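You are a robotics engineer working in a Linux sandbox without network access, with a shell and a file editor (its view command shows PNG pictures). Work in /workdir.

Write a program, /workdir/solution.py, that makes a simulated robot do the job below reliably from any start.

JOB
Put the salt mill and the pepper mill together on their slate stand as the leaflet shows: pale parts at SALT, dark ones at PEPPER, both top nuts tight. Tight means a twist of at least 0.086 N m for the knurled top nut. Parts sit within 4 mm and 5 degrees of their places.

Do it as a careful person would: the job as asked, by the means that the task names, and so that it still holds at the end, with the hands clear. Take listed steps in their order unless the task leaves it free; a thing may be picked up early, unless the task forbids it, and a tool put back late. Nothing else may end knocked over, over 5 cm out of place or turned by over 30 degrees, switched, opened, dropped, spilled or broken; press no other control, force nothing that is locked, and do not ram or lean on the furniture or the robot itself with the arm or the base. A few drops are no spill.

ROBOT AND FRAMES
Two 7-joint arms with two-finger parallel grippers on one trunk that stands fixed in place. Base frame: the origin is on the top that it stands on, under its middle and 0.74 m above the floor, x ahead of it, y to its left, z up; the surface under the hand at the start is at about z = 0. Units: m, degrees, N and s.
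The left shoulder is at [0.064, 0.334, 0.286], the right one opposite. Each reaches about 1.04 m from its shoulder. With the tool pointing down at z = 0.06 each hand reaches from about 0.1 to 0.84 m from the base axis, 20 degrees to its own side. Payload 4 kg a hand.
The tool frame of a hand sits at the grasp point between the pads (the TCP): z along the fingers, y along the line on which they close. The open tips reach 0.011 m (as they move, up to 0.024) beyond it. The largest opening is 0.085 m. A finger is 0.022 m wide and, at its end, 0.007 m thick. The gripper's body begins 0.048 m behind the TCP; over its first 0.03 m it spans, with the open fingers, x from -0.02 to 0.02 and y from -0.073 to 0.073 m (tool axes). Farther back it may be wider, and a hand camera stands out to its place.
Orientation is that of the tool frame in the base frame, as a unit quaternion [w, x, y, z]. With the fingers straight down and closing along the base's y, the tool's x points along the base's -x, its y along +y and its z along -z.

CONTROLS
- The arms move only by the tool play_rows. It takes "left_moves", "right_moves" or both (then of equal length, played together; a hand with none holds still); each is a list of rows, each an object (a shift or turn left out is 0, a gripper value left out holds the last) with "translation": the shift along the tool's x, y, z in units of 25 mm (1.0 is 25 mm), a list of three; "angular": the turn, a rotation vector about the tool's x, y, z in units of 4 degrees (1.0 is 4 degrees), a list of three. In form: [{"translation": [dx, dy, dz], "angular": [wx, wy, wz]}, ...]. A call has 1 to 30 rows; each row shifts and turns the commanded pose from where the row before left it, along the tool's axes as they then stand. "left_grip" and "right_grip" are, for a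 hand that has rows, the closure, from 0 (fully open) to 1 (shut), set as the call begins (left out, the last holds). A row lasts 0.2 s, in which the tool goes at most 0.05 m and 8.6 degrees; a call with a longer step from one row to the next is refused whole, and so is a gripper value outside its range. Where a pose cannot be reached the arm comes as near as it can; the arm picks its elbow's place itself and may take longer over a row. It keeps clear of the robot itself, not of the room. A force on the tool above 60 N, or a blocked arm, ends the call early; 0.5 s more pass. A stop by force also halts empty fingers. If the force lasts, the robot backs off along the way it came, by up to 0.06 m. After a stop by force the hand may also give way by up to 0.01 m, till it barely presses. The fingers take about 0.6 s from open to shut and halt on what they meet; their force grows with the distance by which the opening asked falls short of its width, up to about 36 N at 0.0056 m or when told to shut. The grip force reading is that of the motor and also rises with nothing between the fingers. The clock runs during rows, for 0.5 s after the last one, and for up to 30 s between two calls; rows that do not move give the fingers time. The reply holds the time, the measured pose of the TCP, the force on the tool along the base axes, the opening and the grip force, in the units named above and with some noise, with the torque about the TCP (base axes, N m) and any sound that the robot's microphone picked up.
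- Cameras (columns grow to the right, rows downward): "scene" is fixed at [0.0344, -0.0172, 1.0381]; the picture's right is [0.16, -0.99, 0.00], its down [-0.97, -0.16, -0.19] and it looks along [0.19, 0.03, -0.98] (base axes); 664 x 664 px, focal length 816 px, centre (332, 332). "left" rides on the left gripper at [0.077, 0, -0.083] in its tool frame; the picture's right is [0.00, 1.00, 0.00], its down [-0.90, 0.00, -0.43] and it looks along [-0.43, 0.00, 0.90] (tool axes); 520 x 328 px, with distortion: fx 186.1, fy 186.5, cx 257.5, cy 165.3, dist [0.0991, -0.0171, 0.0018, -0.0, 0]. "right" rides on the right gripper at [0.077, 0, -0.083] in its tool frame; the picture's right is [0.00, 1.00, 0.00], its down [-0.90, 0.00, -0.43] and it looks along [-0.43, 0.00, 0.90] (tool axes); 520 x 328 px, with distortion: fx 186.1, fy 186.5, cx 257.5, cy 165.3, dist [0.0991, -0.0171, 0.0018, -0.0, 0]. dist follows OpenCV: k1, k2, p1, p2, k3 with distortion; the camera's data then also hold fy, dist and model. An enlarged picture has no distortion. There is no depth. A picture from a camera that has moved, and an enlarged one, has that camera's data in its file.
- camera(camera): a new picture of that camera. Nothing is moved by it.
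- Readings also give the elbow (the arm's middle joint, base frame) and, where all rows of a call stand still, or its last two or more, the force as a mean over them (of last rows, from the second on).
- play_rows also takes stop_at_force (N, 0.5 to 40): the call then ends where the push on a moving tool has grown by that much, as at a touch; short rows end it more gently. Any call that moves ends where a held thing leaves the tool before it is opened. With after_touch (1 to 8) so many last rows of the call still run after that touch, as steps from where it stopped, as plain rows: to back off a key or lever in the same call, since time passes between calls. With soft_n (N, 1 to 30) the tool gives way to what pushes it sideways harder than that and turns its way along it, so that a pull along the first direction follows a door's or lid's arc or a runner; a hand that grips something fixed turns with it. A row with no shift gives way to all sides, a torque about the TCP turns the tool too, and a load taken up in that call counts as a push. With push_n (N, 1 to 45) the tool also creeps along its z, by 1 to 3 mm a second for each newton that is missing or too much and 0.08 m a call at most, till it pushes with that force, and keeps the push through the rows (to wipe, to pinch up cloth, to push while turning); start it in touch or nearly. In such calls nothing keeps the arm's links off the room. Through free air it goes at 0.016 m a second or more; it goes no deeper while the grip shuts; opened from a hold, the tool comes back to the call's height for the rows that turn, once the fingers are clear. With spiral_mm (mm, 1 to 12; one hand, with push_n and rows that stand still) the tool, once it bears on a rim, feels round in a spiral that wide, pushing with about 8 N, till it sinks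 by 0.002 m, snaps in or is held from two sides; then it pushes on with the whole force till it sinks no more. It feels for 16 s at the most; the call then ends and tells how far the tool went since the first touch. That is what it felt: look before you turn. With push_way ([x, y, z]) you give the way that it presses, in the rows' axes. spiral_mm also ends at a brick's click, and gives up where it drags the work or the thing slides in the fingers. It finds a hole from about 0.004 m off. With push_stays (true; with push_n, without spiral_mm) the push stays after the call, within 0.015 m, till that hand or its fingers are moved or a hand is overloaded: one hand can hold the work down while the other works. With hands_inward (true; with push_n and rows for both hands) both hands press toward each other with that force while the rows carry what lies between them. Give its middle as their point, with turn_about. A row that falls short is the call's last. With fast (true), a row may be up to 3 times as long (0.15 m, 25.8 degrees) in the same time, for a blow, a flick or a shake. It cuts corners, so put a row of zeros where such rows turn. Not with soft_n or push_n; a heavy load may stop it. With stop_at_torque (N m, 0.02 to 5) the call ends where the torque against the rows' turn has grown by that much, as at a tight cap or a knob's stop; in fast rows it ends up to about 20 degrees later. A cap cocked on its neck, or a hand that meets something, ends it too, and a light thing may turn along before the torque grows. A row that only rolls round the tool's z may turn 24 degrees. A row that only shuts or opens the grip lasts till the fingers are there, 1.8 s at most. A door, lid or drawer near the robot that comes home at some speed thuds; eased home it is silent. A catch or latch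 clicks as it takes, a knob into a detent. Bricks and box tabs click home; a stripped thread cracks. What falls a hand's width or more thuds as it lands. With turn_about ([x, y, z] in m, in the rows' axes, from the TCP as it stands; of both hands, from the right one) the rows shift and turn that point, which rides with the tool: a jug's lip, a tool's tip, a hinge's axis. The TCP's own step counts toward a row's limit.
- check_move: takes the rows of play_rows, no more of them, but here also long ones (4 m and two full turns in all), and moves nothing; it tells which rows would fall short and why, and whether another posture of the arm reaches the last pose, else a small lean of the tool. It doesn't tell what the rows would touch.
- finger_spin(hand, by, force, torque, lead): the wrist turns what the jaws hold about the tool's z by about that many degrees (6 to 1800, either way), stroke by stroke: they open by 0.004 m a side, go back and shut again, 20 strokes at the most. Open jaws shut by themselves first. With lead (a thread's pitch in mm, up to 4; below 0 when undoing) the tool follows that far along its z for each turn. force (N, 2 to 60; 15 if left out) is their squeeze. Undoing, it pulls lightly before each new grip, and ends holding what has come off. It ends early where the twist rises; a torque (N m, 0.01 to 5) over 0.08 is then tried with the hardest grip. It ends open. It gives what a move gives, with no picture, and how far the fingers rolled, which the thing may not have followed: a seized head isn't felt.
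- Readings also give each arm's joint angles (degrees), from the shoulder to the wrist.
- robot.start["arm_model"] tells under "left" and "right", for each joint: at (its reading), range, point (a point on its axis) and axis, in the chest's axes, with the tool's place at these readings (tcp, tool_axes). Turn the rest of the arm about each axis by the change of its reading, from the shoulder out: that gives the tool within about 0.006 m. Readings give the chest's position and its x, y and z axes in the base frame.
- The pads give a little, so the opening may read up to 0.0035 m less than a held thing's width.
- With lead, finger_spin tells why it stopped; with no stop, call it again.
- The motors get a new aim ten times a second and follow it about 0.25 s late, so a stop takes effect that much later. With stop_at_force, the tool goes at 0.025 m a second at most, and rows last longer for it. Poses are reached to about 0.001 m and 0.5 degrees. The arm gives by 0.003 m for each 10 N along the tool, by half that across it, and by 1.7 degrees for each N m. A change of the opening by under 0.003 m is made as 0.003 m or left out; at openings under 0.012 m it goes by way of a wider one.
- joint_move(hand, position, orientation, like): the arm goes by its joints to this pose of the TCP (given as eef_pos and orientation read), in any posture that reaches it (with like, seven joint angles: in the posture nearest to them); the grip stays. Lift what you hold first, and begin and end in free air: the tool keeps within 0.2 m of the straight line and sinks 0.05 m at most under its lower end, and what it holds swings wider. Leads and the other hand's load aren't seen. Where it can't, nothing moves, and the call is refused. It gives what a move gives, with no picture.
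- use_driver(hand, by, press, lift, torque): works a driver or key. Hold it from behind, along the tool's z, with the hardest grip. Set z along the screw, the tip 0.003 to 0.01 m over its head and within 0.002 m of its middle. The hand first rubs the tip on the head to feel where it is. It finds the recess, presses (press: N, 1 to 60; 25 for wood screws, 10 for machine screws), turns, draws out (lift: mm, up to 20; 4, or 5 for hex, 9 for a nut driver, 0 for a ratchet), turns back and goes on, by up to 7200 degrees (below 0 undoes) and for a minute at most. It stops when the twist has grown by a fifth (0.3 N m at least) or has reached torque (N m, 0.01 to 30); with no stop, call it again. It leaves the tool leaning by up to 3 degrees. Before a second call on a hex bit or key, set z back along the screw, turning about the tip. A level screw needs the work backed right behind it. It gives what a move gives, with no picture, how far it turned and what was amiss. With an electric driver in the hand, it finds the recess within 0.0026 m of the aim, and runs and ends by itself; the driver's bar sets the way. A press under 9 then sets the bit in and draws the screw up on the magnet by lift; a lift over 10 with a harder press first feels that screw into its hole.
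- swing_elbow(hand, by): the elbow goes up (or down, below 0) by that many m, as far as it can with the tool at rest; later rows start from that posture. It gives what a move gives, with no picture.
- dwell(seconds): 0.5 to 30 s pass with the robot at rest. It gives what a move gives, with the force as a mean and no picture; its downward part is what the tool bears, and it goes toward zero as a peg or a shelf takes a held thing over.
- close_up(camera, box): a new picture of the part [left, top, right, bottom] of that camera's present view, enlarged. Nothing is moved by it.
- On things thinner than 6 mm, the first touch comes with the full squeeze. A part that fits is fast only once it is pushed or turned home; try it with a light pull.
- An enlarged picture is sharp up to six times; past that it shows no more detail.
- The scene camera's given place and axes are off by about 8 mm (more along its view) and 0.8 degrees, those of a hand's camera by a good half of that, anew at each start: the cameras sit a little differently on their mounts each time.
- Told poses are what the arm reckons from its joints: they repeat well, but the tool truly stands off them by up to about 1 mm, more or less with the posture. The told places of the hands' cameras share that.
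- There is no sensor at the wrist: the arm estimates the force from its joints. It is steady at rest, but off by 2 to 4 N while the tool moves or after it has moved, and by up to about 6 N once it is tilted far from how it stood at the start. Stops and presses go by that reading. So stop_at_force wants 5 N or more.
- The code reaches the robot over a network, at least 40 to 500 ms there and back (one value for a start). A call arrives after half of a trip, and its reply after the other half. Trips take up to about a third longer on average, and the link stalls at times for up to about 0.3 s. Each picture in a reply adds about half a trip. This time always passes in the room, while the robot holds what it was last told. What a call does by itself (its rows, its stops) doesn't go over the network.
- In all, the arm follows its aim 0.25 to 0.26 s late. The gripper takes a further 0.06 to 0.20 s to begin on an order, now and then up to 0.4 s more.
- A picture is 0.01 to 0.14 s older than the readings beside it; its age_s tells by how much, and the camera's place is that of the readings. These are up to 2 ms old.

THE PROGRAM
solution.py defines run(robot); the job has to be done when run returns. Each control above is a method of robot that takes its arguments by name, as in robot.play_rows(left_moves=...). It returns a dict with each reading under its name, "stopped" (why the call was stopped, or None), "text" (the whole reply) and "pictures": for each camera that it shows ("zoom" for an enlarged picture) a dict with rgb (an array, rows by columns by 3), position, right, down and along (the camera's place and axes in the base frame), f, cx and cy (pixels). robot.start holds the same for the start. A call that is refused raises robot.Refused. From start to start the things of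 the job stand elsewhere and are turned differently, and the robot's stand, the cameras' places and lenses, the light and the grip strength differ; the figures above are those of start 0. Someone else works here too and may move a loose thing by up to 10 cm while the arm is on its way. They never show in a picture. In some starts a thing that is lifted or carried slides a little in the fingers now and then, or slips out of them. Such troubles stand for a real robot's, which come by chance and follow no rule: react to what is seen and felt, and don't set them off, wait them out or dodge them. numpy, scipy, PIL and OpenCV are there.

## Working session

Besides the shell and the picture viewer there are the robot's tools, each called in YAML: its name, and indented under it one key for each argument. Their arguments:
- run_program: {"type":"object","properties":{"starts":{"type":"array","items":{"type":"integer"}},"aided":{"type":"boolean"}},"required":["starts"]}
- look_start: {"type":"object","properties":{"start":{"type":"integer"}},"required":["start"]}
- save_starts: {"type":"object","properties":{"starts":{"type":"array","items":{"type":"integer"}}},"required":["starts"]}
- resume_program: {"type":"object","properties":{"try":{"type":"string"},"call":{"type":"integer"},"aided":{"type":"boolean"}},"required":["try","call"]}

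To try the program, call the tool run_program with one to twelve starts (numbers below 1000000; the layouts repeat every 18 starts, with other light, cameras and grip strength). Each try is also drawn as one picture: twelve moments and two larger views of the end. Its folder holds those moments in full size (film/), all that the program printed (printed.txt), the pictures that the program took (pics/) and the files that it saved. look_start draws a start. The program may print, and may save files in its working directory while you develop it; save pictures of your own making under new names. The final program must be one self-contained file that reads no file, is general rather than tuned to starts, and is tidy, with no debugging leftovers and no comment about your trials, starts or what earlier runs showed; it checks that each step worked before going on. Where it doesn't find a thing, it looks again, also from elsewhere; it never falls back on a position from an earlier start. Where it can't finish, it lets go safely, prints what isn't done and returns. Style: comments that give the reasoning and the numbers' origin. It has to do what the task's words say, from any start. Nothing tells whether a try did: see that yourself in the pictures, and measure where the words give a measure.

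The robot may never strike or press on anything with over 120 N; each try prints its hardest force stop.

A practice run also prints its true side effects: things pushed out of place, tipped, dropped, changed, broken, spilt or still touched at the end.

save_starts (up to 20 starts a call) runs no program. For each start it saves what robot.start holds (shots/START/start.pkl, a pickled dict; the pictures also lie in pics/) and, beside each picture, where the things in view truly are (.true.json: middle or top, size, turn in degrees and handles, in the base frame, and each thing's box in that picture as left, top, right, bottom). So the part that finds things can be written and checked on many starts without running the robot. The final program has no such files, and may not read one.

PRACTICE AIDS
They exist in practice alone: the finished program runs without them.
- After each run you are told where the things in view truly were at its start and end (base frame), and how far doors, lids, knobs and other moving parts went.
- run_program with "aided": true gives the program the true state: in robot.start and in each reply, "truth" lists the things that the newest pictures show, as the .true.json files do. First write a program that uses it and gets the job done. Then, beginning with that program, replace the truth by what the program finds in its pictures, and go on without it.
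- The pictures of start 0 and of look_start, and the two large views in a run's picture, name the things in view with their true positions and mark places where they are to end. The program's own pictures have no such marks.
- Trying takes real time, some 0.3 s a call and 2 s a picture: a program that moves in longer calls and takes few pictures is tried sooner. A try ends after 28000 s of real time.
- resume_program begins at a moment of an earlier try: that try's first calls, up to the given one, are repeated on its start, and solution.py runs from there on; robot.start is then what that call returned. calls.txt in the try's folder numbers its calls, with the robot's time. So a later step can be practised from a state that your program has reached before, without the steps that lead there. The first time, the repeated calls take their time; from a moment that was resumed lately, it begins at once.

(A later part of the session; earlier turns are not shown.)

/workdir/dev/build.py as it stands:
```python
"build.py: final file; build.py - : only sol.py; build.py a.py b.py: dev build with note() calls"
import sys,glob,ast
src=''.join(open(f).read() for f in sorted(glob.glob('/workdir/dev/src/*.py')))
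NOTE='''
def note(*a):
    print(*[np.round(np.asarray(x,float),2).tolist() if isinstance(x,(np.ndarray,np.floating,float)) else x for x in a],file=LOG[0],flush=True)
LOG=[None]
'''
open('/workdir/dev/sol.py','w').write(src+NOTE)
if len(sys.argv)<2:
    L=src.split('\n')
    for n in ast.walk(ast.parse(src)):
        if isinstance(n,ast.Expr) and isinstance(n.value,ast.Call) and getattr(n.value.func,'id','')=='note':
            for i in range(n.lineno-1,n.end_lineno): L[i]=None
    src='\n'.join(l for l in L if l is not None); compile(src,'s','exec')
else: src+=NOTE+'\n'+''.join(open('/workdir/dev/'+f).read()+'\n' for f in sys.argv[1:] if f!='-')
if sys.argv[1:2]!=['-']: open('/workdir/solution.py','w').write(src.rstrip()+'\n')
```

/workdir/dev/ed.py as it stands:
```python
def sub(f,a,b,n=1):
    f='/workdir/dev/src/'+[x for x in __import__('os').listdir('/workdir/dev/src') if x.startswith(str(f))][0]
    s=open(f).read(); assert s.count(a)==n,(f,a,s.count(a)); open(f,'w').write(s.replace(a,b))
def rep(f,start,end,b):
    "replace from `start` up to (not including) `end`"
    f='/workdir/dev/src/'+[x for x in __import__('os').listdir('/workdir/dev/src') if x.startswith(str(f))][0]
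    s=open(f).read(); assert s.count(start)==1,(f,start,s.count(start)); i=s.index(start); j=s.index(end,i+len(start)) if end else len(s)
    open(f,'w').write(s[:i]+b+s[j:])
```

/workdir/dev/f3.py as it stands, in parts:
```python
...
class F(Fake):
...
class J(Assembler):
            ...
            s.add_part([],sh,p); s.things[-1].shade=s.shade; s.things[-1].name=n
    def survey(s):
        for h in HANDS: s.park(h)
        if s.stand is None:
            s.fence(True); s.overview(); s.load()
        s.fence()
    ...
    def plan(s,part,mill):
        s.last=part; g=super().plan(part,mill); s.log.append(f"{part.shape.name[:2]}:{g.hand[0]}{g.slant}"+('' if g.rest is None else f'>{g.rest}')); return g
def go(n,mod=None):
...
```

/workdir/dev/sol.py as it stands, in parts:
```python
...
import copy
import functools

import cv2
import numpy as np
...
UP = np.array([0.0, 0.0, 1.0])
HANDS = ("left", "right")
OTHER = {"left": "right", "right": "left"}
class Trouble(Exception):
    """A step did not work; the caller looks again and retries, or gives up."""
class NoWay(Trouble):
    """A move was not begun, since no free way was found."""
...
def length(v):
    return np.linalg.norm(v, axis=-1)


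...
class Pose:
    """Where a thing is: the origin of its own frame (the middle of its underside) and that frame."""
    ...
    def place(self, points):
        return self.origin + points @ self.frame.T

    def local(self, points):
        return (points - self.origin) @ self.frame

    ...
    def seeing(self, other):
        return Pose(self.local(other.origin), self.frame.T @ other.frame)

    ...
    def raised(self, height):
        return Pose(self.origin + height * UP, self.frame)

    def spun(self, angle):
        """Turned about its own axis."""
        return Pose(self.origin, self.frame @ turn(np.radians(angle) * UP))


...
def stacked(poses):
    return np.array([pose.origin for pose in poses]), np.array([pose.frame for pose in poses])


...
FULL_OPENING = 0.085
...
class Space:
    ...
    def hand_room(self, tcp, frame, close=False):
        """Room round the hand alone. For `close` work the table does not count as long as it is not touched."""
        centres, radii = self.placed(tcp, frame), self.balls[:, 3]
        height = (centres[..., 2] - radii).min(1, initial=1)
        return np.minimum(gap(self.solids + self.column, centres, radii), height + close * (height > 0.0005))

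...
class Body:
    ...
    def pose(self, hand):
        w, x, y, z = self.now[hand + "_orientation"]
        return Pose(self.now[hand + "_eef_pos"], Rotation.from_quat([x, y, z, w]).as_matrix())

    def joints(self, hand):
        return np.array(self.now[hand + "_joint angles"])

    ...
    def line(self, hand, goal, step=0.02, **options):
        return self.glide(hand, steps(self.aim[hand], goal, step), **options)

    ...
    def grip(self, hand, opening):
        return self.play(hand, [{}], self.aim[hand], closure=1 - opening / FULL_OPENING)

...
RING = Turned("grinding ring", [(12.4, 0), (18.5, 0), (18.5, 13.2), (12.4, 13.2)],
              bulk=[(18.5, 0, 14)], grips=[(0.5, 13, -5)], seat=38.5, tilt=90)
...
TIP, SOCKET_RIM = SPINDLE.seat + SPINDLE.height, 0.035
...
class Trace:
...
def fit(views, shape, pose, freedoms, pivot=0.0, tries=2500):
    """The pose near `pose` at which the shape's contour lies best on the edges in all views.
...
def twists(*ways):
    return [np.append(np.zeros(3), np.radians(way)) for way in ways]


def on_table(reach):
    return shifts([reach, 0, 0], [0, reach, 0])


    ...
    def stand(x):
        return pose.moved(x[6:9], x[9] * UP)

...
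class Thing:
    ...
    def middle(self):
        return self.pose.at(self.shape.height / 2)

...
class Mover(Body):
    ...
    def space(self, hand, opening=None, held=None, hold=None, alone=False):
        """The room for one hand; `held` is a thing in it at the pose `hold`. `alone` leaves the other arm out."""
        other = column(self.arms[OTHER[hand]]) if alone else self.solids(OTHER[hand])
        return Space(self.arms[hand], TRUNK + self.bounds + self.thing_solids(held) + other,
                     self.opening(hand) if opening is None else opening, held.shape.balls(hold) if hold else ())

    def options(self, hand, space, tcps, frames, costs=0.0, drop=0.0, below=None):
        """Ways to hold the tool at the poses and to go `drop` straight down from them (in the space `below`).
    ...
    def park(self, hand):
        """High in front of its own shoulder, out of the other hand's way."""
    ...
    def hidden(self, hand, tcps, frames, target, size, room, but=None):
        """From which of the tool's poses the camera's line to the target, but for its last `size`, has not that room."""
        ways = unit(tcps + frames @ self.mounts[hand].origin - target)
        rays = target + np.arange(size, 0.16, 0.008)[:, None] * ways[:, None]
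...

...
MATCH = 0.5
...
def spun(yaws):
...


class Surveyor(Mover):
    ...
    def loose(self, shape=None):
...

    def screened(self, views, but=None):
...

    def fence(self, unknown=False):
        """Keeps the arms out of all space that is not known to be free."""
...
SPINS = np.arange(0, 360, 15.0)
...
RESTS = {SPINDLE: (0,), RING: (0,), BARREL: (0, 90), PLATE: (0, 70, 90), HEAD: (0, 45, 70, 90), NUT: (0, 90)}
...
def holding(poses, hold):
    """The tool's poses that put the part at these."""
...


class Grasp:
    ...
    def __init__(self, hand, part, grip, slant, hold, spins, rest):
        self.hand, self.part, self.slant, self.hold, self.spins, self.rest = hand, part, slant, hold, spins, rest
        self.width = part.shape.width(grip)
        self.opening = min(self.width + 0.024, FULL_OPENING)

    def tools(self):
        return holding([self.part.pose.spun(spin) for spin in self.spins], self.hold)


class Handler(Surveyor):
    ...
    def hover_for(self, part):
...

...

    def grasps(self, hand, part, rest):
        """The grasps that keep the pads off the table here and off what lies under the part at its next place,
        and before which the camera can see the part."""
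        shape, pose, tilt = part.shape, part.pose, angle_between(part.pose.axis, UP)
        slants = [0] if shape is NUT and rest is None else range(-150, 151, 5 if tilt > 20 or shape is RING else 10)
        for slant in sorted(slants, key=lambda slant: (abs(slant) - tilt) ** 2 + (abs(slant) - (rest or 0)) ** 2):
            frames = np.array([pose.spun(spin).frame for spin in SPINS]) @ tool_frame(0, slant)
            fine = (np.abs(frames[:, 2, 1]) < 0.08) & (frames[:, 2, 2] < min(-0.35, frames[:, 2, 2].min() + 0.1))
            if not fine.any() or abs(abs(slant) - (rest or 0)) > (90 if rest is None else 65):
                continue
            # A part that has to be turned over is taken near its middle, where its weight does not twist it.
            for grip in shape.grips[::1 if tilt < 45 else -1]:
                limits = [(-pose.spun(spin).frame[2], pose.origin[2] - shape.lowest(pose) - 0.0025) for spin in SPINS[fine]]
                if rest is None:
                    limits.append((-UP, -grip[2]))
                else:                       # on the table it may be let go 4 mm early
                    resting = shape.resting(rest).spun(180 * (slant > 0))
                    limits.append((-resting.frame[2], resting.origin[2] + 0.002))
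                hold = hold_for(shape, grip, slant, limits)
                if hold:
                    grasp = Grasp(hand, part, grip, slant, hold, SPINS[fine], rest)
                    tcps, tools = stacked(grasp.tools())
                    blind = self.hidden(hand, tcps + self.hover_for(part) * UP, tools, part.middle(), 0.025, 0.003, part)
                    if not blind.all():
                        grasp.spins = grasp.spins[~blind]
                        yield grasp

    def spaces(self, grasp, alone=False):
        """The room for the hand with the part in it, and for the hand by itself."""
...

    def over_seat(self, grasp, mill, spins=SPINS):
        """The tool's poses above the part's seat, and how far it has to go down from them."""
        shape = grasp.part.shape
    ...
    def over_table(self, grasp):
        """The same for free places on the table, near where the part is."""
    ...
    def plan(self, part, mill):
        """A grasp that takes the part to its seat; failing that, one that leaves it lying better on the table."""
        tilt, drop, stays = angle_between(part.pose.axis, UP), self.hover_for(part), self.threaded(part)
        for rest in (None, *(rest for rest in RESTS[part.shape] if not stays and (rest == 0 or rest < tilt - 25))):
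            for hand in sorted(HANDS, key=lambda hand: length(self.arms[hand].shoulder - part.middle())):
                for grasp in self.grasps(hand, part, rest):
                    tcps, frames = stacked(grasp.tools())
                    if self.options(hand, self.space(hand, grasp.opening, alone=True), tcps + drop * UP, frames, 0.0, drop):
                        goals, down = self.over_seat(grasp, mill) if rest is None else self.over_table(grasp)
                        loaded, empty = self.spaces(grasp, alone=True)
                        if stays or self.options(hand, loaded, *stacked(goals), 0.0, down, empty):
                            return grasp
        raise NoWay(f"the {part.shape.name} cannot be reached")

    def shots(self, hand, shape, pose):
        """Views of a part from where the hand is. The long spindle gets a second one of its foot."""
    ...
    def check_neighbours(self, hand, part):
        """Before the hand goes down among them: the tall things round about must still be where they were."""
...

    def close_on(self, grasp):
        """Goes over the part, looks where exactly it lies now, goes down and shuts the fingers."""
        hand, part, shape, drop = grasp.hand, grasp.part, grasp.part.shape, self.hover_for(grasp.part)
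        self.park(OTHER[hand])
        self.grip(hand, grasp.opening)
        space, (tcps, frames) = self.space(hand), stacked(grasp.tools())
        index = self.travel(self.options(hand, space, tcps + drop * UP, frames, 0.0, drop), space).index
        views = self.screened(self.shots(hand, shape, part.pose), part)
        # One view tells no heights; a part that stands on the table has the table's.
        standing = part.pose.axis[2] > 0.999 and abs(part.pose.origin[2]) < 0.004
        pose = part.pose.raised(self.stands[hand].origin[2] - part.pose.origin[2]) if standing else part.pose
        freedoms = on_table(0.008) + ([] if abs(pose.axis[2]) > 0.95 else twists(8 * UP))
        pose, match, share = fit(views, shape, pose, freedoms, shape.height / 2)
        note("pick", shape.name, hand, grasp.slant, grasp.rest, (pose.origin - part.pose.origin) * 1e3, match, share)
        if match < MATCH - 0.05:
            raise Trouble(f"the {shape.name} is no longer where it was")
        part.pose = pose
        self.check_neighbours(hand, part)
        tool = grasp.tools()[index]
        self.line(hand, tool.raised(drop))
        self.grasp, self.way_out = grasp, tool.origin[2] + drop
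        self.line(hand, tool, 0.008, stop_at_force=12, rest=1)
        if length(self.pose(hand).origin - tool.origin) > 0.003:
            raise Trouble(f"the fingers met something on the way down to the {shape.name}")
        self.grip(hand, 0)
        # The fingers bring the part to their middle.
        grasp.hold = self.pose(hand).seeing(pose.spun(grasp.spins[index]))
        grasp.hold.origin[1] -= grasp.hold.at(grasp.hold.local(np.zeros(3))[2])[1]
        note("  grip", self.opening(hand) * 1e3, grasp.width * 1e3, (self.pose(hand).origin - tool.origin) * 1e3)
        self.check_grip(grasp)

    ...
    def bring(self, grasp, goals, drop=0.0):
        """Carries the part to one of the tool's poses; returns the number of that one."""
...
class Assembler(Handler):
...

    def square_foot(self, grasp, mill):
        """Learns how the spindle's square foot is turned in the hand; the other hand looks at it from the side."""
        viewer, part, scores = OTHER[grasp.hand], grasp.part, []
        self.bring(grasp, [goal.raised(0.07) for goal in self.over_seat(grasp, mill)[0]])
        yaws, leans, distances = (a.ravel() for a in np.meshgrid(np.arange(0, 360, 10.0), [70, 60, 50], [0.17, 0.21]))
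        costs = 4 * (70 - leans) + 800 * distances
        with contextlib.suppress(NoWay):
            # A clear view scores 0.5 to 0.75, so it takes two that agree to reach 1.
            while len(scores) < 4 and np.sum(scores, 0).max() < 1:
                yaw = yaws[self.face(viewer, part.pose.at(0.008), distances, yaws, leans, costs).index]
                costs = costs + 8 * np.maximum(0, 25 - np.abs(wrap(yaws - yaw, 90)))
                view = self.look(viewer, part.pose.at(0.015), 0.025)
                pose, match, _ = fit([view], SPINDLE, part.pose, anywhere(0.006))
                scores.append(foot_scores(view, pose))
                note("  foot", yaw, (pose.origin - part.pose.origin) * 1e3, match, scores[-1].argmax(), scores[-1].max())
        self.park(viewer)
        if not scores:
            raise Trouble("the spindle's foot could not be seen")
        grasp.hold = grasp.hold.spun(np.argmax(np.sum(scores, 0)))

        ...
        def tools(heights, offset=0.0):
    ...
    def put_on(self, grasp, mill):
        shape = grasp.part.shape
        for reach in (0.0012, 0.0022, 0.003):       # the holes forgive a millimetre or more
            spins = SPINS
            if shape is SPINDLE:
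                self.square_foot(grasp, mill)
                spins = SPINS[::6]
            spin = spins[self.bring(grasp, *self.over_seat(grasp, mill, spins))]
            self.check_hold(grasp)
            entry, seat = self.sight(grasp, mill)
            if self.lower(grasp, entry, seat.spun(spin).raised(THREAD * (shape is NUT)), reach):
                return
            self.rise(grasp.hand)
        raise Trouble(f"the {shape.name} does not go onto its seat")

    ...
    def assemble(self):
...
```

```bash
cd /workdir/dev; cat > d4.py <<'E'
from f3 import *
np.set_printoptions(precision=1,suppress=True,linewidth=200)
r=F(0); j=r.job=J(r); j.log=[]
for h in HANDS: j.line(h, j.aim[h].raised(max(0, 0.37 - j.aim[h].origin[2])), 0.03)
j.fence(); j.survey()
part=min(j.loose(RING),key=lambda p:p.pose.origin[0]); print(part.pose.origin*1e3,[(t.shape.name,(t.pose.origin*1e3).round()) for t in j.things if length(t.pose.origin-part.pose.origin)<.16])
for vis in (1,0):
  if not vis: j.hidden=lambda h,t,*a:np.zeros(len(t),bool)
  for rest in (None,0):
    for hand in HANDS:
        out=[]
        for g in j.grasps(hand,part,rest):
            tcps,frames=stacked(g.tools()); sp=j.space(hand,g.opening,alone=True)
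            room=np.min([sp.hand_room(tcps+d*UP,frames,True) for d in np.arange(0,.061,.012)],0)
            out.append(f"{g.slant}:{room.max()*1e3:.0f}/{len(j.options(hand,sp,tcps+.06*UP,frames,0.0,.06))}")
        print(vis,rest,hand,' '.join(out))
E
python3 d4.py
```

```text
[97.  3.  0.] [('stand', array([198., -40.,   0.])), ('spindle', array([ 51., 109.,   0.])), ('grinding ring', array([97.,  3.,  0.]))]
1 None left 0:-4/0 -5:-7/0 5:1/0 -10:-11/0 10:4/0 -15:-7/0 15:7/26 -20:0/0 20:12/20 -25:12/19 25:12/19 -30:12/18 30:12/18 -35:12/40 35:12/40 -40:12/59 40:10/59 -45:12/38 45:-0/0 -50:10/37 50:-1/0 -55:5/35 55:-4/0 -60:0/0 60:-17/0 -65:-4/0 65:-30/0
1 None right 0:-4/0 -5:-7/0 5:1/0 -10:-11/0 10:4/0 -15:-13/0 15:7/26 -20:-6/0 20:12/22 -25:12/20 25:12/20 -30:12/20 30:12/20 -35:12/42 35:12/42 -40:12/61 40:10/61 -45:12/40 45:-0/0 -50:10/41 50:-1/0 -55:5/35 55:-4/0 -60:0/0 60:-17/0 -65:-4/0 65:-30/0
1 0 left 0:-4/0 -5:-7/0 5:1/0 -10:-11/0 10:4/0 -15:-7/0 15:7/26 -20:0/0 20:12/20 -25:12/19 25:12/19 -30:12/18 30:12/18 -35:12/40 35:12/40 -40:12/59 40:10/59 -45:12/38 45:-0/0 -50:10/37 50:-1/0 -55:5/35 55:-4/0 -60:0/0 60:-17/0 -65:-4/0 65:-30/0
1 0 right 0:-4/0 -5:-7/0 5:1/0 -10:-11/0 10:4/0 -15:-13/0 15:7/26 -20:-6/0 20:12/22 -25:12/20 25:12/20 -30:12/20 30:12/20 -35:12/42 35:12/42 -40:12/61 40:10/61 -45:12/40 45:-0/0 -50:10/41 50:-1/0 -55:5/35 55:-4/0 -60:0/0 60:-17/0 -65:-4/0 65:-30/0
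0 None left 0:-4/0 -5:-5/0 5:1/0 -10:-2/0 10:4/0 -15:6/26 15:7/26 -20:12/20 20:12/20 -25:12/19 25:12/19 -30:12/18 30:12/18 -35:12/40 35:12/40 -40:12/59 40:10/59 -45:12/38 45:-0/0 -50:10/37 50:-1/0 -55:5/35 55:-4/0 -60:0/0 60:-17/0 -65:-4/0 65:-30/0
0 None right 0:-4/0 -5:-5/0 5:1/0 -10:-2/0 10:4/0 -15:6/26 15:7/26 -20:12/22 20:12/22 -25:12/20 25:12/20 -30:12/20 30:12/20 -35:12/42 35:12/42 -40:12/61 40:10/61 -45:12/40 45:-0/0 -50:10/41 50:-1/0 -55:5/35 55:-4/0 -60:0/0 60:-17/0 -65:-4/0 65:-30/0
0 0 left 0:-4/0 -5:-5/0 5:1/0 -10:-2/0 10:4/0 -15:6/26 15:7/26 -20:12/20 20:12/20 -25:12/19 25:12/19 -30:12/18 30:12/18 -35:12/40 35:12/40 -40:12/59 40:10/59 -45:12/38 45:-0/0 -50:10/37 50:-1/0 -55:5/35 55:-4/0 -60:0/0 60:-17/0 -65:-4/0 65:-30/0
0 0 right 0:-4/0 -5:-5/0 5:1/0 -10:-2/0 10:4/0 -15:6/26 15:7/26 -20:12/22 20:12/22 -25:12/20 25:12/20 -30:12/20 30:12/20 -35:12/42 35:12/42 -40:12/61 40:10/61 -45:12/40 45:-0/0 -50:10/41 50:-1/0 -55:5/35 55:-4/0 -60:0/0 60:-17/0 -65:-4/0 65:-30/0
```

```bash
cd /workdir/dev; sed -i 's/    def survey(s):/    def look_round(s):\n        if s.stand: raise Trouble("no")\n        super().look_round()\n    def survey(s):/' f3.py; (python3 f3.py 1 2 3 4 5 6 7 8 > /tmp/a.txt 2>&1 & python3 f3.py 9 10 11 12 13 14 16 17 > /tmp/b.txt 2>&1; wait); cut -c1-230 /tmp/a.txt /tmp/b.txt
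```

```text
1 339 578 66 sp:l-10 sp:l0 gr:r-25 gr:l-25 ba:l0 ba:r0 dr:l0 dr:r-20 he:r0 he:l0 to:r0 to:r0 []
2 314 521 46 sp:r0 sp:r0 gr:r-25 gr:l-25 ba:l0 ba:r0 dr:l0 dr:r-10 he:r-20 he:l0 to:l0 to:l0 []
3 307 509 32 sp:r0 sp:r-10 gr:r-25 gr:l-25 ba:l0 ba:r0 dr:l0 dr:r0 he:r0 he:l-20 to:l0 to:r0 []
4 334 563 80 sp:l20 sp:r0 gr:r-25 gr:l-25 ba:l0 ba:r-20 dr:l0 dr:l10 he:l0 he:l0 to:l0 to:r0 []
pepper mill, spindle: the spindle's foot could not be seen; looking again
STOP no
5 80 141 65 sp:l0 sp:l0 ['spindle of the pepper mill', 'grinding ring of the salt mill', 'grinding ring of the pepper mill', 'barrel of the salt mill', 'barrel of the pepper mill', 'drive plate of the salt mill', 'drive plate of t
6 329 559 56 sp:l0 sp:l0 gr:r-25 gr:l-25 ba:l-10 ba:r0 dr:l0 dr:r-10 he:r-10 he:l0 to:l0 to:r0 []
7 310 514 36 sp:r-10 sp:r20 gr:r-25 gr:l-25 ba:l0 ba:r0 dr:l0 dr:r0 he:r0 he:l-20 to:l0 to:r0 []
8 312 521 58 sp:l-10 sp:r0 gr:r-25 gr:r-25 ba:r0 ba:l0 dr:l-10 dr:r0 he:r0 he:l0 to:l0 to:r0 []
9 305 509 30 sp:r0 sp:r0 gr:r-25 gr:l-25 ba:l0 ba:r0 dr:l0 dr:r-20 he:r-10 he:l0 to:l0 to:r0 []
10 309 512 35 sp:l0 sp:r-10 gr:r-25 gr:l-25 ba:r0 ba:r0 dr:r0 dr:r-10 he:r-20 he:l-10 to:r0 to:r0 []
11 335 558 81 sp:l0 sp:r0 gr:r-25 gr:l-25 ba:l0 ba:r0 dr:l0 dr:r-30 he:r-20 he:l-30 to:l0 to:l0 []
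12 311 519 27 sp:l0 sp:r0 gr:r-25 gr:r-25 ba:l0 ba:r0 dr:l0 dr:l0 he:r0 he:l-10 to:l0 to:r0 []
13 314 527 62 sp:r0 sp:r-10 gr:r-25 gr:l-25 ba:l0 ba:r0 dr:l-20 dr:l-10 he:r0 he:l0 to:l0 to:r0 []
14 309 517 29 sp:r45 sp:r0 gr:r-25 gr:l-25 ba:l0 ba:l0 dr:l-10 dr:r0 he:r-10 he:l-20 to:l0 to:r0 []
pepper mill, drive plate: no drive plate was found; looking again
STOP no
16 204 360 33 sp:l-10 sp:r0 gr:l-25 gr:l-25 ba:l0 ba:r0 dr:r0 ['drive plate of the pepper mill', 'head of the salt mill', 'head of the pepper mill', 'top nut of the salt mill', 'top nut of the pepper mill']
17 305 505 32 sp:r0 sp:r0 gr:r-25 gr:l-25 ba:l-10 ba:r0 dr:l-10 dr:r-10 he:r0 he:l0 to:l0 to:r0 []
```

```bash
cd /workdir/dev; cat > d4.py <<'E'
from f3 import *
np.set_printoptions(precision=2,suppress=True,linewidth=200)
class K(J):
    def travel(s,options,space,ceiling=np.inf):
        t=time.time()
        try: return super().travel(options,space,ceiling)
        except NoWay: print('noway'); raise
        finally:
            if time.time()-t>1.5 or not options: print(sys._getframe(1).f_code.co_name,sys._getframe(2).f_code.co_name,len(options),round(time.time()-t),[s.joints(h).round() for h in HANDS],[o.q.round() for o in options[:2]],s.pose('left').origin,s.pose('right').origin)
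r=F(int(sys.argv[1])); j=r.job=K(r); j.log=[]
try: j.assemble()
except Trouble as w: print(w)
print(j.stand.pose.origin)
E
python3 d4.py 5
```

```text
face square_foot 556 6 [array([ -63.,  -18., -109.,  104.,  -18.,   71.,  -56.]), array([ -43.,  -70., -113.,   83.,    4.,   85.,   71.])] [array([ -43.,  -70., -113.,   83.,    4.,   85.,   71.]), array([ -40.,  -78., -100.,   83.,   -6.,   86.,   83.])] [0.21 0.02 0.27] [0.15 0.05 0.21]
park square_foot 508 6 [array([ -63.,  -18., -109.,  104.,  -18.,   71.,  -56.]), array([-127.,  -11.,  -97.,   86.,  -11.,   92.,   59.])] [array([-127.,  -11.,  -97.,   86.,  -11.,   92.,   59.]), array([-127.,  -11.,  -97.,   86.,  -11.,   92.,   89.])] [0.21 0.02 0.27] [ 0.38 -0.4   0.4 ]
noway
face square_foot 408 40 [array([ -77.,  -29., -125.,   86.,  -24.,   77.,   44.]), array([-127.,  -11.,  -97.,   86.,  -11.,   92.,   59.])] [array([ -19.,  -45., -134.,  130.,   36.,   58.,   35.]), array([ -10.,  -54., -118.,  130.,   24.,   51.,   51.])] [ 0.21 -0.1   0.27] [ 0.38 -0.4   0.4 ]
pepper mill, spindle: the spindle's foot could not be seen; looking again
no
[ 0.2  -0.04  0.  ]
```

```bash
cd /workdir/dev; cat > p1.py <<'E'
from ed import *
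sub(85,'''                    blind = self.hidden(hand, tcps + self.hover_for(part) * UP, tools, part.middle(), 0.025, 0.003, part)
                    if not blind.all():
                        grasp.spins = grasp.spins[~blind]
                        yield grasp
''','''                    hidden = self.hidden(hand, tcps + self.hover_for(part) * UP, tools, part.middle(), 0.025, 0.003, part)
                    grasp.spins, grasp.blind = grasp.spins[hidden == blind], blind
                    if len(grasp.spins):
                        yield grasp
''')
rep(85,"    def grasps(self","        shape, pose, tilt =",'''    def grasps(self, hand, part, rest, blind):
        """The grasps that keep the pads off the table here and off what lies under the part at its next place.

        `blind` asks for those before which something hides the part from the hand's camera, else the others come.
        """
''')
sub(85,"        self.opening = min(self.width + 0.024, FULL_OPENING)\n","        self.opening = min(self.width + 0.024, FULL_OPENING)\n        self.blind = False\n")
rep(85,"        for rest in (None, *(rest for rest in RESTS","        raise NoWay(f",'''        rests = [None] + [rest for rest in RESTS[part.shape] if not stays and (rest == 0 or rest < tilt - 25)]
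        hands = sorted(HANDS, key=lambda hand: length(self.arms[hand].shoulder - part.middle()))
        for blind, rest, hand in itertools.product((False, True), rests, hands):
            for grasp in self.grasps(hand, part, rest, blind):
                tcps, frames = stacked(grasp.tools())
                if self.options(hand, self.space(hand, grasp.opening, alone=True), tcps + drop * UP, frames, 0.0, drop):
                    goals, down = self.over_seat(grasp, mill) if rest is None else self.over_table(grasp)
                    loaded, empty = self.spaces(grasp, alone=True)
                    if stays or self.options(hand, loaded, *stacked(goals), 0.0, down, empty):
                        return grasp
''')
sub(10,"import functools\n","import functools\nimport itertools\n")
rep(85,"    def close_on(self","        self.check_neighbours(hand, part)",'''    def locate(self, hand, part):
        """Where exactly the part under the hand lies now."""
        shape, pose = part.shape, part.pose
        views = self.screened(self.shots(hand, shape, pose), part)
        # One view tells no heights; a part that stands on the table has the table's.
        if pose.axis[2] > 0.999 and abs(pose.origin[2]) < 0.004:
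            pose = pose.raised(self.stands[hand].origin[2] - pose.origin[2])
        freedoms = on_table(0.008) + ([] if abs(pose.axis[2]) > 0.95 else twists(8 * UP))
        pose, match, share = fit(views, shape, pose, freedoms, shape.height / 2)
        note("pick", shape.name, hand, (pose.origin - part.pose.origin) * 1e3, match, share)
        if match < MATCH - 0.05:
            raise Trouble(f"the {shape.name} is no longer where it was")
        return pose

    def close_on(self, grasp):
        """Goes over the part, looks at it again, goes down and shuts the fingers."""
        hand, part, shape, drop = grasp.hand, grasp.part, grasp.part.shape, self.hover_for(grasp.part)
        note("grasp", shape.name, hand, grasp.slant, grasp.rest, grasp.blind, grasp.hold.local(np.zeros(3))[2] * 1e3)
        self.park(OTHER[hand])
        self.grip(hand, grasp.opening)
        space, (tcps, frames) = self.space(hand), stacked(grasp.tools())
        index = self.travel(self.options(hand, space, tcps + drop * UP, frames, 0.0, drop), space).index
        if not grasp.blind:
            part.pose = self.locate(hand, part)
''')
sub(85,"self.pose(hand).seeing(pose.spun(grasp.spins[index]))","self.pose(hand).seeing(part.pose.spun(grasp.spins[index]))")
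sub(90,"        self.bring(grasp, [goal.raised(0.07) for goal in self.over_seat(grasp, mill)[0]])\n",
'''        # In front of the trunk and above the other spindle, neither arm has to reach across the other.
        shown = Pose([0.31, 0.06 * np.sign(self.arms[grasp.hand].shoulder[1]), TIP + 0.02])
        self.bring(grasp, holding([shown.spun(spin) for spin in SPINS], grasp.hold))
''')
sub(90,"def square_foot(self, grasp, mill):","def square_foot(self, grasp):")
sub(90,"self.square_foot(grasp, mill)","self.square_foot(grasp)")
E
python3 p1.py; python3 build.py -; sed -i "s/+('' if g.rest is None else f'>{g.rest}'))/+('' if g.rest is None else f'>{g.rest}')+'B'*g.blind)/" f3.py; (python3 f3.py 0 1 2 3 4 5 6 7 8 > /tmp/a.txt 2>&1 & python3 f3.py 9 10 11 12 13 14 15 17 > /tmp/b.txt 2>&1; wait); cut -c1-230 /tmp/a.txt /tmp/b.txt
```

```text
0 344 570 39 sp:l0 sp:r35 gr:r-25 gr:l-15>0B gr:l-25 ba:l-10 ba:r-10 dr:l0 dr:r0 he:r0 he:l0 to:r10>0 to:l0 to:l0 []
1 321 540 29 sp:l-10 sp:l0 gr:r-25 gr:l-25 ba:l0 ba:r0 dr:l0 dr:r-20 he:r0 he:l0 to:r0 to:r0 []
2 314 523 28 sp:r0 sp:r0 gr:r-25 gr:l-25 ba:l0 ba:r0 dr:l0 dr:r-10 he:r-20 he:l0 to:l0 to:l0 []
3 306 508 25 sp:r0 sp:r-10 gr:r-25 gr:l-25 ba:l0 ba:r0 dr:l0 dr:r0 he:r0 he:l-20 to:l0 to:r0 []
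4 321 542 58 sp:l20 sp:r0 gr:r-25 gr:l-25 ba:l0 ba:r-20 dr:l0 dr:l10 he:l0 he:l0 to:l0 to:r0 []
5 308 509 36 sp:l0 sp:l0 gr:r-25 gr:l-25 ba:r0 ba:r-20 dr:r-10B dr:r0 he:r-20 he:l-10 to:l0 to:l0 []
6 306 514 27 sp:l0 sp:l0 gr:r-25 gr:l-25 ba:l-10 ba:r0 dr:l0 dr:r-10 he:r-10 he:l0 to:l0 to:r0 []
7 308 517 31 sp:r-10 sp:r20 gr:r-25 gr:l-25 ba:l0 ba:r0 dr:l0 dr:r0 he:r0 he:l-20 to:l0 to:r0 []
8 318 533 33 sp:l-10 sp:r0 gr:r-25 gr:r-25 ba:r0 ba:l0 dr:l-10 dr:r0 he:r0 he:l0 to:l0 to:r0 []
9 307 507 30 sp:r0 sp:r0 gr:r-25 gr:l-25 ba:l0 ba:r0 dr:l0 dr:r-20 he:r-10 he:l0 to:l0 to:r0 []
10 309 511 34 sp:l0 sp:r-10 gr:r-25 gr:l-25 ba:r0 ba:r0 dr:r0 dr:r-10 he:r-20 he:l-10 to:r0 to:r0 []
11 311 514 31 sp:l0 sp:r0 gr:r-25 gr:l-25 ba:l0 ba:r0 dr:l0 dr:r-30 he:r-20 he:l-30 to:l0 to:l0 []
12 311 522 24 sp:l0 sp:r0 gr:r-25 gr:r-25 ba:l0 ba:r0 dr:l0 dr:l0 he:r0 he:l-10 to:l0 to:r0 []
13 310 521 34 sp:r0 sp:r-10 gr:r-25 gr:l-25 ba:l0 ba:r0 dr:l-20 dr:l-10 he:r0 he:l0 to:l0 to:r0 []
14 308 518 33 sp:r45 sp:r0 gr:r-25 gr:l-25 ba:l0 ba:l0 dr:l-10 dr:r0 he:r-10 he:l-20 to:l0 to:r0 []
15 322 535 33 sp:l0 sp:l0 gr:r-25 gr:r-25 ba:r0 ba:r-10 dr:l0 dr:r-10 he:r0 he:l-20 to:l-30>0 to:r0 to:r0 []
17 305 505 33 sp:r0 sp:r0 gr:r-25 gr:l-25 ba:l-10 ba:r0 dr:l-10 dr:r-10 he:r0 he:l0 to:l0 to:r0 []
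```

```bash
cd /workdir/dev; python3 build.py k.py
```

```text
(no output)
```

run_program:
  starts: [0,4,5,7,14,15]

```text
start 0: the program ran to its end; ended at 1775 s after 615 calls; force stops 0; side effects: none; picture: runs/022_start0/film.png
truly, at the start (base frame, m): mill spindle middle [0.464, -0.028, 0.046], turned 83.0 degrees; salt grinding ring middle [0.315, -0.239, 0.007], turned -28.0 degrees; salt mill barrel middle [0.235, 0.261, 0.046], turned -121.0 degrees; drive plate middle [0.263, 0.164, 0.006], turned 172.0 degrees; salt mill head middle [0.406, -0.207, 0.02], turned -28.0 degrees; mill spindle middle [0.051, 0.109, 0.069], turned 74.0 degrees; pepper grinding ring middle [0.097, 0.003, 0.007], turned -3.0 degrees; pepper mill barrel middle [0.202, -0.241, 0.046], turned 94.0 degrees; drive plate middle [0.324, -0.161, 0.006], turned 89.0 degrees; pepper mill head middle [0.375, 0.216, 0.02], turned -66.0 degrees; knurled top nut middle [0.277, -0.012, 0.009], turned 66.0 degrees; knurled top nut middle [0.156, -0.179, 0.009], turned 15.0 degrees; leaflet middle [0.571, 0.041, 0.133], turned -87.0 degrees; spindle block middle [0.369, -0.008, 0.009], turned -99.0 degrees; slate mill stand middle [0.198, -0.04, 0.018], turned -90.0 degrees
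truly, at the end (base frame, m): mill spindle middle [0.206, -0.095, 0.098], turned -93.0 degrees; salt mill barrel middle [0.206, 0.017, 0.072], turned 145.0 degrees; salt mill head middle [0.206, 0.016, 0.138], turned -32.0 degrees; pepper mill barrel middle [0.207, -0.095, 0.072], turned 152.0 degrees; pepper mill head middle [0.206, -0.095, 0.138], turned -77.0 degrees; knurled top nut middle [0.206, 0.015, 0.166], turned 31.0 degrees; knurled top nut middle [0.206, -0.095, 0.166], turned -157.0 degrees; star face plate middle [0.298, -0.497, 0.01], turned -54.0 degrees
pepper mill, barrel: the barrel is not in the fingers; looking again
undone [] clock 1774.6 cpu 130.399434258 rss 335

start 4: the program ran to its end; ended at 1588 s after 557 calls; force stops 0; side effects: none; picture: runs/022_start4/film.png
truly, at the start (base frame, m): mill spindle middle [0.175, 0.321, 0.069], turned 168.0 degrees; salt grinding ring middle [0.164, -0.206, 0.007], turned -122.0 degrees; salt mill barrel middle [0.353, 0.322, 0.046], turned -135.0 degrees; drive plate middle [0.28, 0.175, 0.006], turned -112.0 degrees; salt mill head middle [0.455, 0.0, 0.02], turned 25.0 degrees; mill spindle middle [0.348, -0.108, 0.069], turned -27.0 degrees; pepper grinding ring middle [0.132, 0.114, 0.007], turned 154.0 degrees; pepper mill barrel middle [0.085, -0.189, 0.046], turned 20.0 degrees; drive plate middle [0.095, 0.012, 0.006], turned 92.0 degrees; pepper mill head middle [0.429, 0.172, 0.02], turned -23.0 degrees; knurled top nut middle [0.222, 0.148, 0.009], turned 73.0 degrees; knurled top nut middle [0.142, -0.012, 0.009], turned -14.0 degrees; spindle block middle [0.373, 0.01, 0.009], turned -90.0 degrees; slate mill stand middle [0.248, 0.01, 0.018],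 turned -90.0 degrees; leaflet middle [0.618, 0.022, 0.133], turned -87.0 degrees
truly, at the end (base frame, m): mill spindle middle [0.256, 0.065, 0.098], turned 175.0 degrees; salt mill barrel middle [0.256, 0.066, 0.072], turned -141.0 degrees; drive plate middle [0.256, 0.065, 0.12], turned -122.0 degrees; salt mill head middle [0.257, 0.065, 0.138], turned 20.0 degrees; pepper mill barrel middle [0.256, -0.044, 0.072], turned 91.0 degrees; pepper mill head middle [0.256, -0.045, 0.138], turned -27.0 degrees; knurled top nut middle [0.256, 0.065, 0.166], turned 70.0 degrees; knurled top nut middle [0.256, -0.045, 0.166], turned -50.0 degrees; star face plate middle [0.348, -0.448, 0.01], turned -54.0 degrees
salt mill, head: a head nearby has been moved; looking again
undone [] clock 1588.2 cpu 80.467480414 rss 318

start 5: the program ran to its end; ended at 1342 s after 663 calls; force stops 0; side effects: none; picture: runs/022_start5/film.png
truly, at the start (base frame, m): mill spindle middle [0.237, 0.104, 0.069], turned -66.0 degrees; salt grinding ring middle [0.293, -0.156, 0.007], turned -72.0 degrees; salt mill barrel middle [0.386, -0.172, 0.046], turned -136.0 degrees; drive plate middle [0.107, -0.009, 0.006], turned -119.0 degrees; salt mill head middle [0.185, -0.197, 0.02], turned -10.0 degrees; mill spindle middle [0.398, 0.11, 0.069], turned -92.0 degrees; pepper grinding ring middle [0.129, 0.201, 0.007], turned -103.0 degrees; pepper mill barrel middle [0.061, -0.195, 0.046], turned 117.0 degrees; drive plate middle [0.076, -0.091, 0.006], turned 32.0 degrees; pepper mill head middle [0.217, 0.205, 0.02], turned 37.0 degrees; knurled top nut middle [0.406, 0.015, 0.009], turned -134.0 degrees; knurled top nut middle [0.275, -0.239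, 0.009], turned 13.0 degrees; leaflet middle [0.569, -0.065, 0.133], turned -89.0 degrees; spindle block middle [0.323, -0.04, 0.009], turned -90.0 degrees; slate mill stand middle [0.198, -0.04, 0.018], turned -90.0 degrees
truly, at the end (base frame, m): mill spindle middle [0.206, -0.095, 0.098], turned -90.0 degrees; salt mill barrel middle [0.208, 0.016, 0.072], turned -137.0 degrees; drive plate middle [0.107, -0.009, 0.006], turned -119.0 degrees; salt mill head middle [0.185, -0.197, 0.02], turned -10.0 degrees; mill spindle middle [0.206, 0.015, 0.098], turned -88.0 degrees; pepper mill barrel middle [0.206, -0.095, 0.072], turned 52.0 degrees; drive plate middle [0.073, -0.088, 0.006], turned 31.0 degrees; pepper mill head middle [0.217, 0.205, 0.02], turned 37.0 degrees; knurled top nut middle [0.406, 0.015, 0.009], turned -134.0 degrees; knurled top nut middle [0.275, -0.239, 0.009], turned 13.0 degrees; star face plate middle [0.298, -0.498, 0.01], turned -54.0 degrees
pepper mill, barrel: stopped in row 5 (right hand): the held thing left the tool; the commanded pose is now the measured one; looking again
pepper mill, barrel: the arm took another posture than the one asked for; looking again
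pepper mill, barrel: no barrel was found; looking again
pepper mill, barrel: no barrel was found; looking again
Stopped: the arm took another posture than the one asked for.
undone ['barrel of the pepper mill', 'drive plate of the salt mill', 'drive plate of the pepper mill', 'head of the salt mill', 'head of the pepper mill', 'top nut of the salt mill', 'top nut of the pepper mill'] clock 1342.3 cpu 203.935159264 rss 332

start 7: the program ran to its end; ended at 1293 s after 485 calls; force stops 0; side effects: none; picture: runs/022_start7/film.png
truly, at the start (base frame, m): mill spindle middle [0.203, -0.218, 0.069], turned 10.0 degrees; salt grinding ring middle [0.344, -0.156, 0.007], turned 31.0 degrees; salt mill barrel middle [0.258, 0.114, 0.046], turned -151.0 degrees; drive plate middle [0.434, 0.283, 0.006], turned -108.0 degrees; salt mill head middle [0.309, -0.25, 0.02], turned 81.0 degrees; mill spindle middle [0.114, -0.227, 0.069], turned 66.0 degrees; pepper grinding ring middle [0.353, 0.139, 0.007], turned -109.0 degrees; pepper mill barrel middle [0.436, -0.178, 0.046], turned 74.0 degrees; drive plate middle [0.129, -0.06, 0.006], turned 0.0 degrees; pepper mill head middle [0.193, 0.214, 0.02], turned -143.0 degrees; knurled top nut middle [0.36, 0.085, 0.009], turned 25.0 degrees; knurled top nut middle [0.41, -0.24, 0.009], turned 177.0 degrees; spindle block middle [0.373, -0.04, 0.009], turned -90.0 degrees; slate mill stand middle [0.248, -0.04, 0.018], turned -90.0 degrees; leaflet middle [0.615, 0.005, 0.133], turned -87.0 degrees
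truly, at the end (base frame, m): salt mill barrel middle [0.256, 0.014, 0.072], turned -155.0 degrees; drive plate middle [0.256, 0.015, 0.12], turned -113.0 degrees; salt mill head middle [0.257, 0.015, 0.138], turned 77.0 degrees; pepper grinding ring middle [0.257, -0.095, 0.046], turned -167.0 degrees; pepper mill barrel middle [0.257, -0.095, 0.072], turned 71.0 degrees; pepper mill head middle [0.257, -0.095, 0.138], turned -118.0 degrees; knurled top nut middle [0.256, 0.015, 0.166], turned 2.0 degrees; knurled top nut middle [0.256, -0.095, 0.166], turned 149.0 degrees; star face plate middle [0.348, -0.498, 0.01], turned -54.0 degrees
undone [] clock 1293.4 cpu 76.727343818 rss 319

start 14: the program ran to its end; ended at 1451 s after 559 calls; force stops 0; side effects: none; picture: runs/022_start14/film.png
truly, at the start (base frame, m): mill spindle middle [0.52, -0.108, 0.045], turned -89.0 degrees; salt grinding ring middle [0.358, -0.223, 0.007], turned -79.0 degrees; salt mill barrel middle [0.411, 0.154, 0.046], turned -83.0 degrees; drive plate middle [0.217, 0.197, 0.006], turned -82.0 degrees; salt mill head middle [0.247, -0.19, 0.02], turned -117.0 degrees; mill spindle middle [0.34, -0.105, 0.069], turned -56.0 degrees; pepper grinding ring middle [0.086, 0.052, 0.007], turned -61.0 degrees; pepper mill barrel middle [0.474, 0.059, 0.046], turned -57.0 degrees; drive plate middle [0.439, -0.154, 0.006], turned 149.0 degrees; pepper mill head middle [0.135, 0.175, 0.02], turned -81.0 degrees; knurled top nut middle [0.292, 0.172, 0.009], turned 97.0 degrees; knurled top nut middle [0.434, -0.013, 0.009], turned 68.0 degrees; spindle block middle [0.373, 0.01, 0.009], turned -90.0 degrees; slate mill stand middle [0.248, 0.01, 0.018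], turned -90.0 degrees; leaflet middle [0.627, 0.01, 0.133], turned -90.0 degrees
truly, at the end (base frame, m): mill spindle middle [0.256, 0.065, 0.098], turned -3.0 degrees; salt mill barrel middle [0.255, 0.064, 0.072], turned -93.0 degrees; salt mill head middle [0.256, 0.065, 0.138], turned -121.0 degrees; pepper mill barrel middle [0.256, -0.044, 0.072], turned -64.0 degrees; drive plate middle [0.256, -0.045, 0.12], turned 134.0 degrees; pepper mill head middle [0.255, -0.045, 0.138], turned -73.0 degrees; knurled top nut middle [0.256, 0.065, 0.166], turned 71.0 degrees; knurled top nut middle [0.256, -0.045, 0.166], turned 40.0 degrees; star face plate middle [0.348, -0.447, 0.01], turned -54.0 degrees
undone [] clock 1450.7 cpu 98.620620925 rss 433

start 15: the program ran to its end; ended at 1507 s after 509 calls; force stops 0; side effects: none; picture: runs/022_start15/film.png
truly, at the start (base frame, m): mill spindle middle [0.319, 0.059, 0.069], turned 165.0 degrees; salt grinding ring middle [0.147, -0.196, 0.007], turned -2.0 degrees; salt mill barrel middle [0.42, -0.226, 0.046], turned 50.0 degrees; drive plate middle [0.054, 0.085, 0.006], turned 16.0 degrees; salt mill head middle [0.32, -0.29, 0.02], turned 78.0 degrees; mill spindle middle [0.451, 0.058, 0.069], turned -13.0 degrees; pepper grinding ring middle [0.459, -0.122, 0.007], turned -34.0 degrees; pepper mill barrel middle [0.237, -0.277, 0.046], turned -166.0 degrees; drive plate middle [0.084, -0.096, 0.006], turned 1.0 degrees; pepper mill head middle [0.192, 0.223, 0.02], turned -164.0 degrees; knurled top nut middle [0.07, -0.04, 0.009], turned 121.0 degrees; knurled top nut middle [0.456, -0.321, 0.009], turned 177.0 degrees; leaflet middle [0.619, -0.111, 0.133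], turned -93.0 degrees; spindle block middle [0.373, -0.09, 0.009], turned -90.0 degrees; slate mill stand middle [0.248, -0.09, 0.018], turned -90.0 degrees
truly, at the end (base frame, m): mill spindle middle [0.256, -0.145, 0.098], turned 176.0 degrees; salt mill barrel middle [0.257, -0.034, 0.072], turned 43.0 degrees; salt mill head middle [0.256, -0.034, 0.138], turned 75.0 degrees; mill spindle middle [0.256, -0.035, 0.098], turned -3.0 degrees; pepper grinding ring middle [0.255, -0.144, 0.046], turned -53.0 degrees; pepper mill barrel middle [0.255, -0.144, 0.072], turned -169.0 degrees; pepper mill head middle [0.255, -0.145, 0.138], turned 43.0 degrees; knurled top nut middle [0.256, -0.035, 0.166], turned 95.0 degrees; knurled top nut middle [0.256, -0.145, 0.166], turned 150.0 degrees; star face plate middle [0.348, -0.547, 0.01], turned -54.0 degrees
undone [] clock 1507.1 cpu 81.766856179 rss 317
```

```bash
cd /workdir/runs; grep -n -v "^still" 022_start5/notes.txt | sed -n '55,140p' | cut -c1-260; grep -h -E "REFUSED|POSTURE" 022_start{0,4,7,14,15}/notes.txt | cut -c1-260
```

```text
60:inspect grinding ring [-0.12, 0.31, 0.42] 0.89 [(0, 0.89)]
61:  home? [-1.78, -0.49, 1.3] 0.0
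62:DONE grinding ring pepper 509.1
63:grasp barrel right -10 None False 97.15
64:pick barrel right [-0.34, -0.16, 0.01] 0.86 1.0
65:  grip 51.7 52.5 [-0.06, -0.05, -0.57]
66:  held [-0.01, -0.42, -0.0] [0.24, 0.07] 0.79 [-0.17, -0.44, 0.53] [0.26, 0.16] 0.79
67:  down [0.0, 0.0] 0.4 [-1.7, -0.4, 0.6] True
68:inspect barrel [-0.21, -0.2, -0.19] 0.85 [(175, 0.19), (20, 0.19), (178, 0.18), (138, 0.15), (147, 0.13)]
69:  home? [1.45, 0.61, 0.22] 0.0
70:DONE barrel salt 566.4
71:grasp barrel right -20 None False 98.12
72:pick barrel right [0.21, -0.39, 0.01] 0.79 1.0
74:  grip 50.9 52.5 [-0.24, 0.06, 0.06]
75:TROUBLE 583.4 stopped in row 5 (right hand): the held thing left the tool; the commanded pose is now the measured one
85:likely barrel [650.72, -325.3, 26.19] 88.84 0.65
86:inspect barrel [0.0, 0.0, 0.0] 0.0 []
87:likely barrel [93.97, -128.36, 26.53] 91.66 0.64
88:inspect barrel [0.77, -0.86, 0.3] 0.76 [(91, 0.77), (92, 0.76), (88, 0.5), (82, 0.32), (104, 0.26)]
89:grasp barrel left -90 None False 58.0
90:pick barrel left [-0.2, 0.91, 0.0] 0.67 1.0
92:  grip 46.4 47.84 [0.34, -0.01, 1.21]
93:  held [0.04, 1.45, -3.2] [-0.0, -1.88] 0.59 [-1.57, 0.05, 0.82] [-0.0, -0.98] 0.7
94:  down [0.0, 0.0] 26.4 [2.5, 1.5, 3.6] True
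95:  down [1.16, 0.31] -0.38 [3.0, 1.3, 5.8] False
96:POSTURE [6.5, -16.1, -134.4, 83.5, -148.3, -58.2, 38.1] [-0.56, -43.75, -106.44, 57.84, -143.35, -64.35, 33.17] [-23.6, -31.0, -166.9, 58.7, -100.8, -85.0, 18.8]
97:TROUBLE 776.4 the arm took another posture than the one asked for
107:likely barrel [252.27, -571.58, 49.74] 44.31 0.52
108:inspect barrel [0.93, -0.24, 0.28] 0.08 [(123, 0.31), (41, 0.29), (46, 0.29), (64, 0.29), (130, 0.28)]
109:likely barrel [130.77, -572.29, 51.69] 53.01 0.3
110:inspect barrel [-0.69, -1.78, 4.08] 0.27 [(58, 0.37), (124, 0.34), (71, 0.33), (140, 0.23), (110, 0.19)]
111:likely barrel [649.08, 215.32, 36.44] 111.79 0.26
112:inspect barrel [0.4, 0.11, 0.14] 0.01 [(66, 0.19), (106, 0.18), (118, 0.17), (83, 0.15), (90, 0.15)]
113:likely barrel [108.83, -459.4, 49.52] 127.49 0.23
114:inspect barrel [-3.45, -5.12, 1.55] 0.18 [(126, 0.27), (49, 0.25), (117, 0.18), (57, 0.13), (125, 0.11)]
115:TROUBLE 943.3 no barrel was found
116:REFUSED [-84.1, -45.0, -33.1, 97.2, -14.5, 89.3, -115.3] [-96.5, -58.97, -7.47, 69.34, -9.76, 100.17, -104.19] joint_move was refused: it found no way there; nothing moved
117:REFUSED [-88.7, -65.1, 12.4, 119.0, 12.0, 86.4, -11.7] [-95.24, -76.62, -10.61, 121.3, -5.0, 81.56, -46.68] joint_move was refused: it found no way there; nothing moved
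127:likely barrel [653.18, -269.12, 27.35] 79.41 0.73
128:inspect barrel [0.0, 0.0, 0.0] 0.0 []
129:likely barrel [-18.33, -368.79, 44.76] 135.93 0.42
130:POSTURE [-86.4, -40.0, -37.2, 96.2, -20.0, 83.0, -45.5] [-121.7, -71.13, -17.15, 95.74, -25.05, 77.02, -32.49] [-76.2, -38.8, -57.9, 94.9, 38.0, 84.7, -99.9]
131:survey failed the arm took another posture than the one asked for
141:likely barrel [-59.29, -33.61, 39.68] 73.72 0.61
142:inspect barrel [4.05, 3.49, -0.93] 0.06 [(60, 0.34), (60, 0.34), (120, 0.34), (121, 0.21), (146, 0.2)]
143:likely barrel [514.28, -539.15, 41.43] 68.33 0.46
144:inspect barrel [0.0, 0.0, 0.0] 0.0 []
145:likely barrel [192.56, -570.99, 21.08] 90.28 0.43
146:inspect barrel [1.77, 0.92, 3.57] 0.49 [(57, 0.53), (85, 0.52), (123, 0.43), (82, 0.38), (152, 0.25)]
147:likely barrel [90.23, 27.03, 41.73] 105.08 0.35
148:inspect barrel [4.72, 0.14, -4.92] 0.18 [(80, 0.3), (109, 0.28), (74, 0.25), (102, 0.24), (100, 0.22)]
149:TROUBLE 1189.8 no barrel was found
159:likely barrel [654.68, 197.4, 41.23] 72.54 0.69
160:inspect barrel [-1.33, -0.54, -1.63] 0.05 [(72, 0.2), (70, 0.2), (114, 0.19), (108, 0.19), (90, 0.17)]
161:likely barrel [-35.19, 369.83, 48.3] 53.01 0.55
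162:inspect barrel [-2.25, 1.39, -1.29] 0.01 [(22, 0.08), (8, 0.05), (29, 0.05), (16, 0.05), (91, 0.05)]
163:likely barrel [636.54, -336.3, 29.33] 93.28 0.52
164:POSTURE [50.3, -0.4, 1.7, 107.4, 6.7, 85.6, -50.4] [-1.92, 0.8, 0.12, 88.65, -0.0, 90.55, -27.95] [23.6, 0.3, 26.2, 89.2, -0.4, 90.7, -27.5]
165:survey failed the arm took another posture than the one asked for
166:POSTURE [23.6, 0.3, 26.2, 89.2, -0.4, 90.7, -27.5] [-1.92, 0.8, 0.12, 88.65, -0.0, 90.55, -27.95] [23.6, 0.3, 26.1, 89.2, -0.3, 90.6, -27.5]
167:survey failed the arm took another posture than the one asked for
168:POSTURE [23.6, 0.3, 26.1, 89.2, -0.3, 90.6, -27.5] [-1.92, 0.8, 0.12, 88.65, -0.0, 90.55, -27.95] [23.6, 0.3, 26.1, 89.2, -0.3, 90.6, -27.5]
169:survey failed the arm took another posture than the one asked for
170:POSTURE [23.6, 0.3, 26.1, 89.2, -0.3, 90.6, -27.5] [-1.92, 0.8, 0.12, 88.65, -0.0, 90.55, -27.95] [23.6, 0.3, 26.1, 89.2, -0.3, 90.6, -27.5]
```

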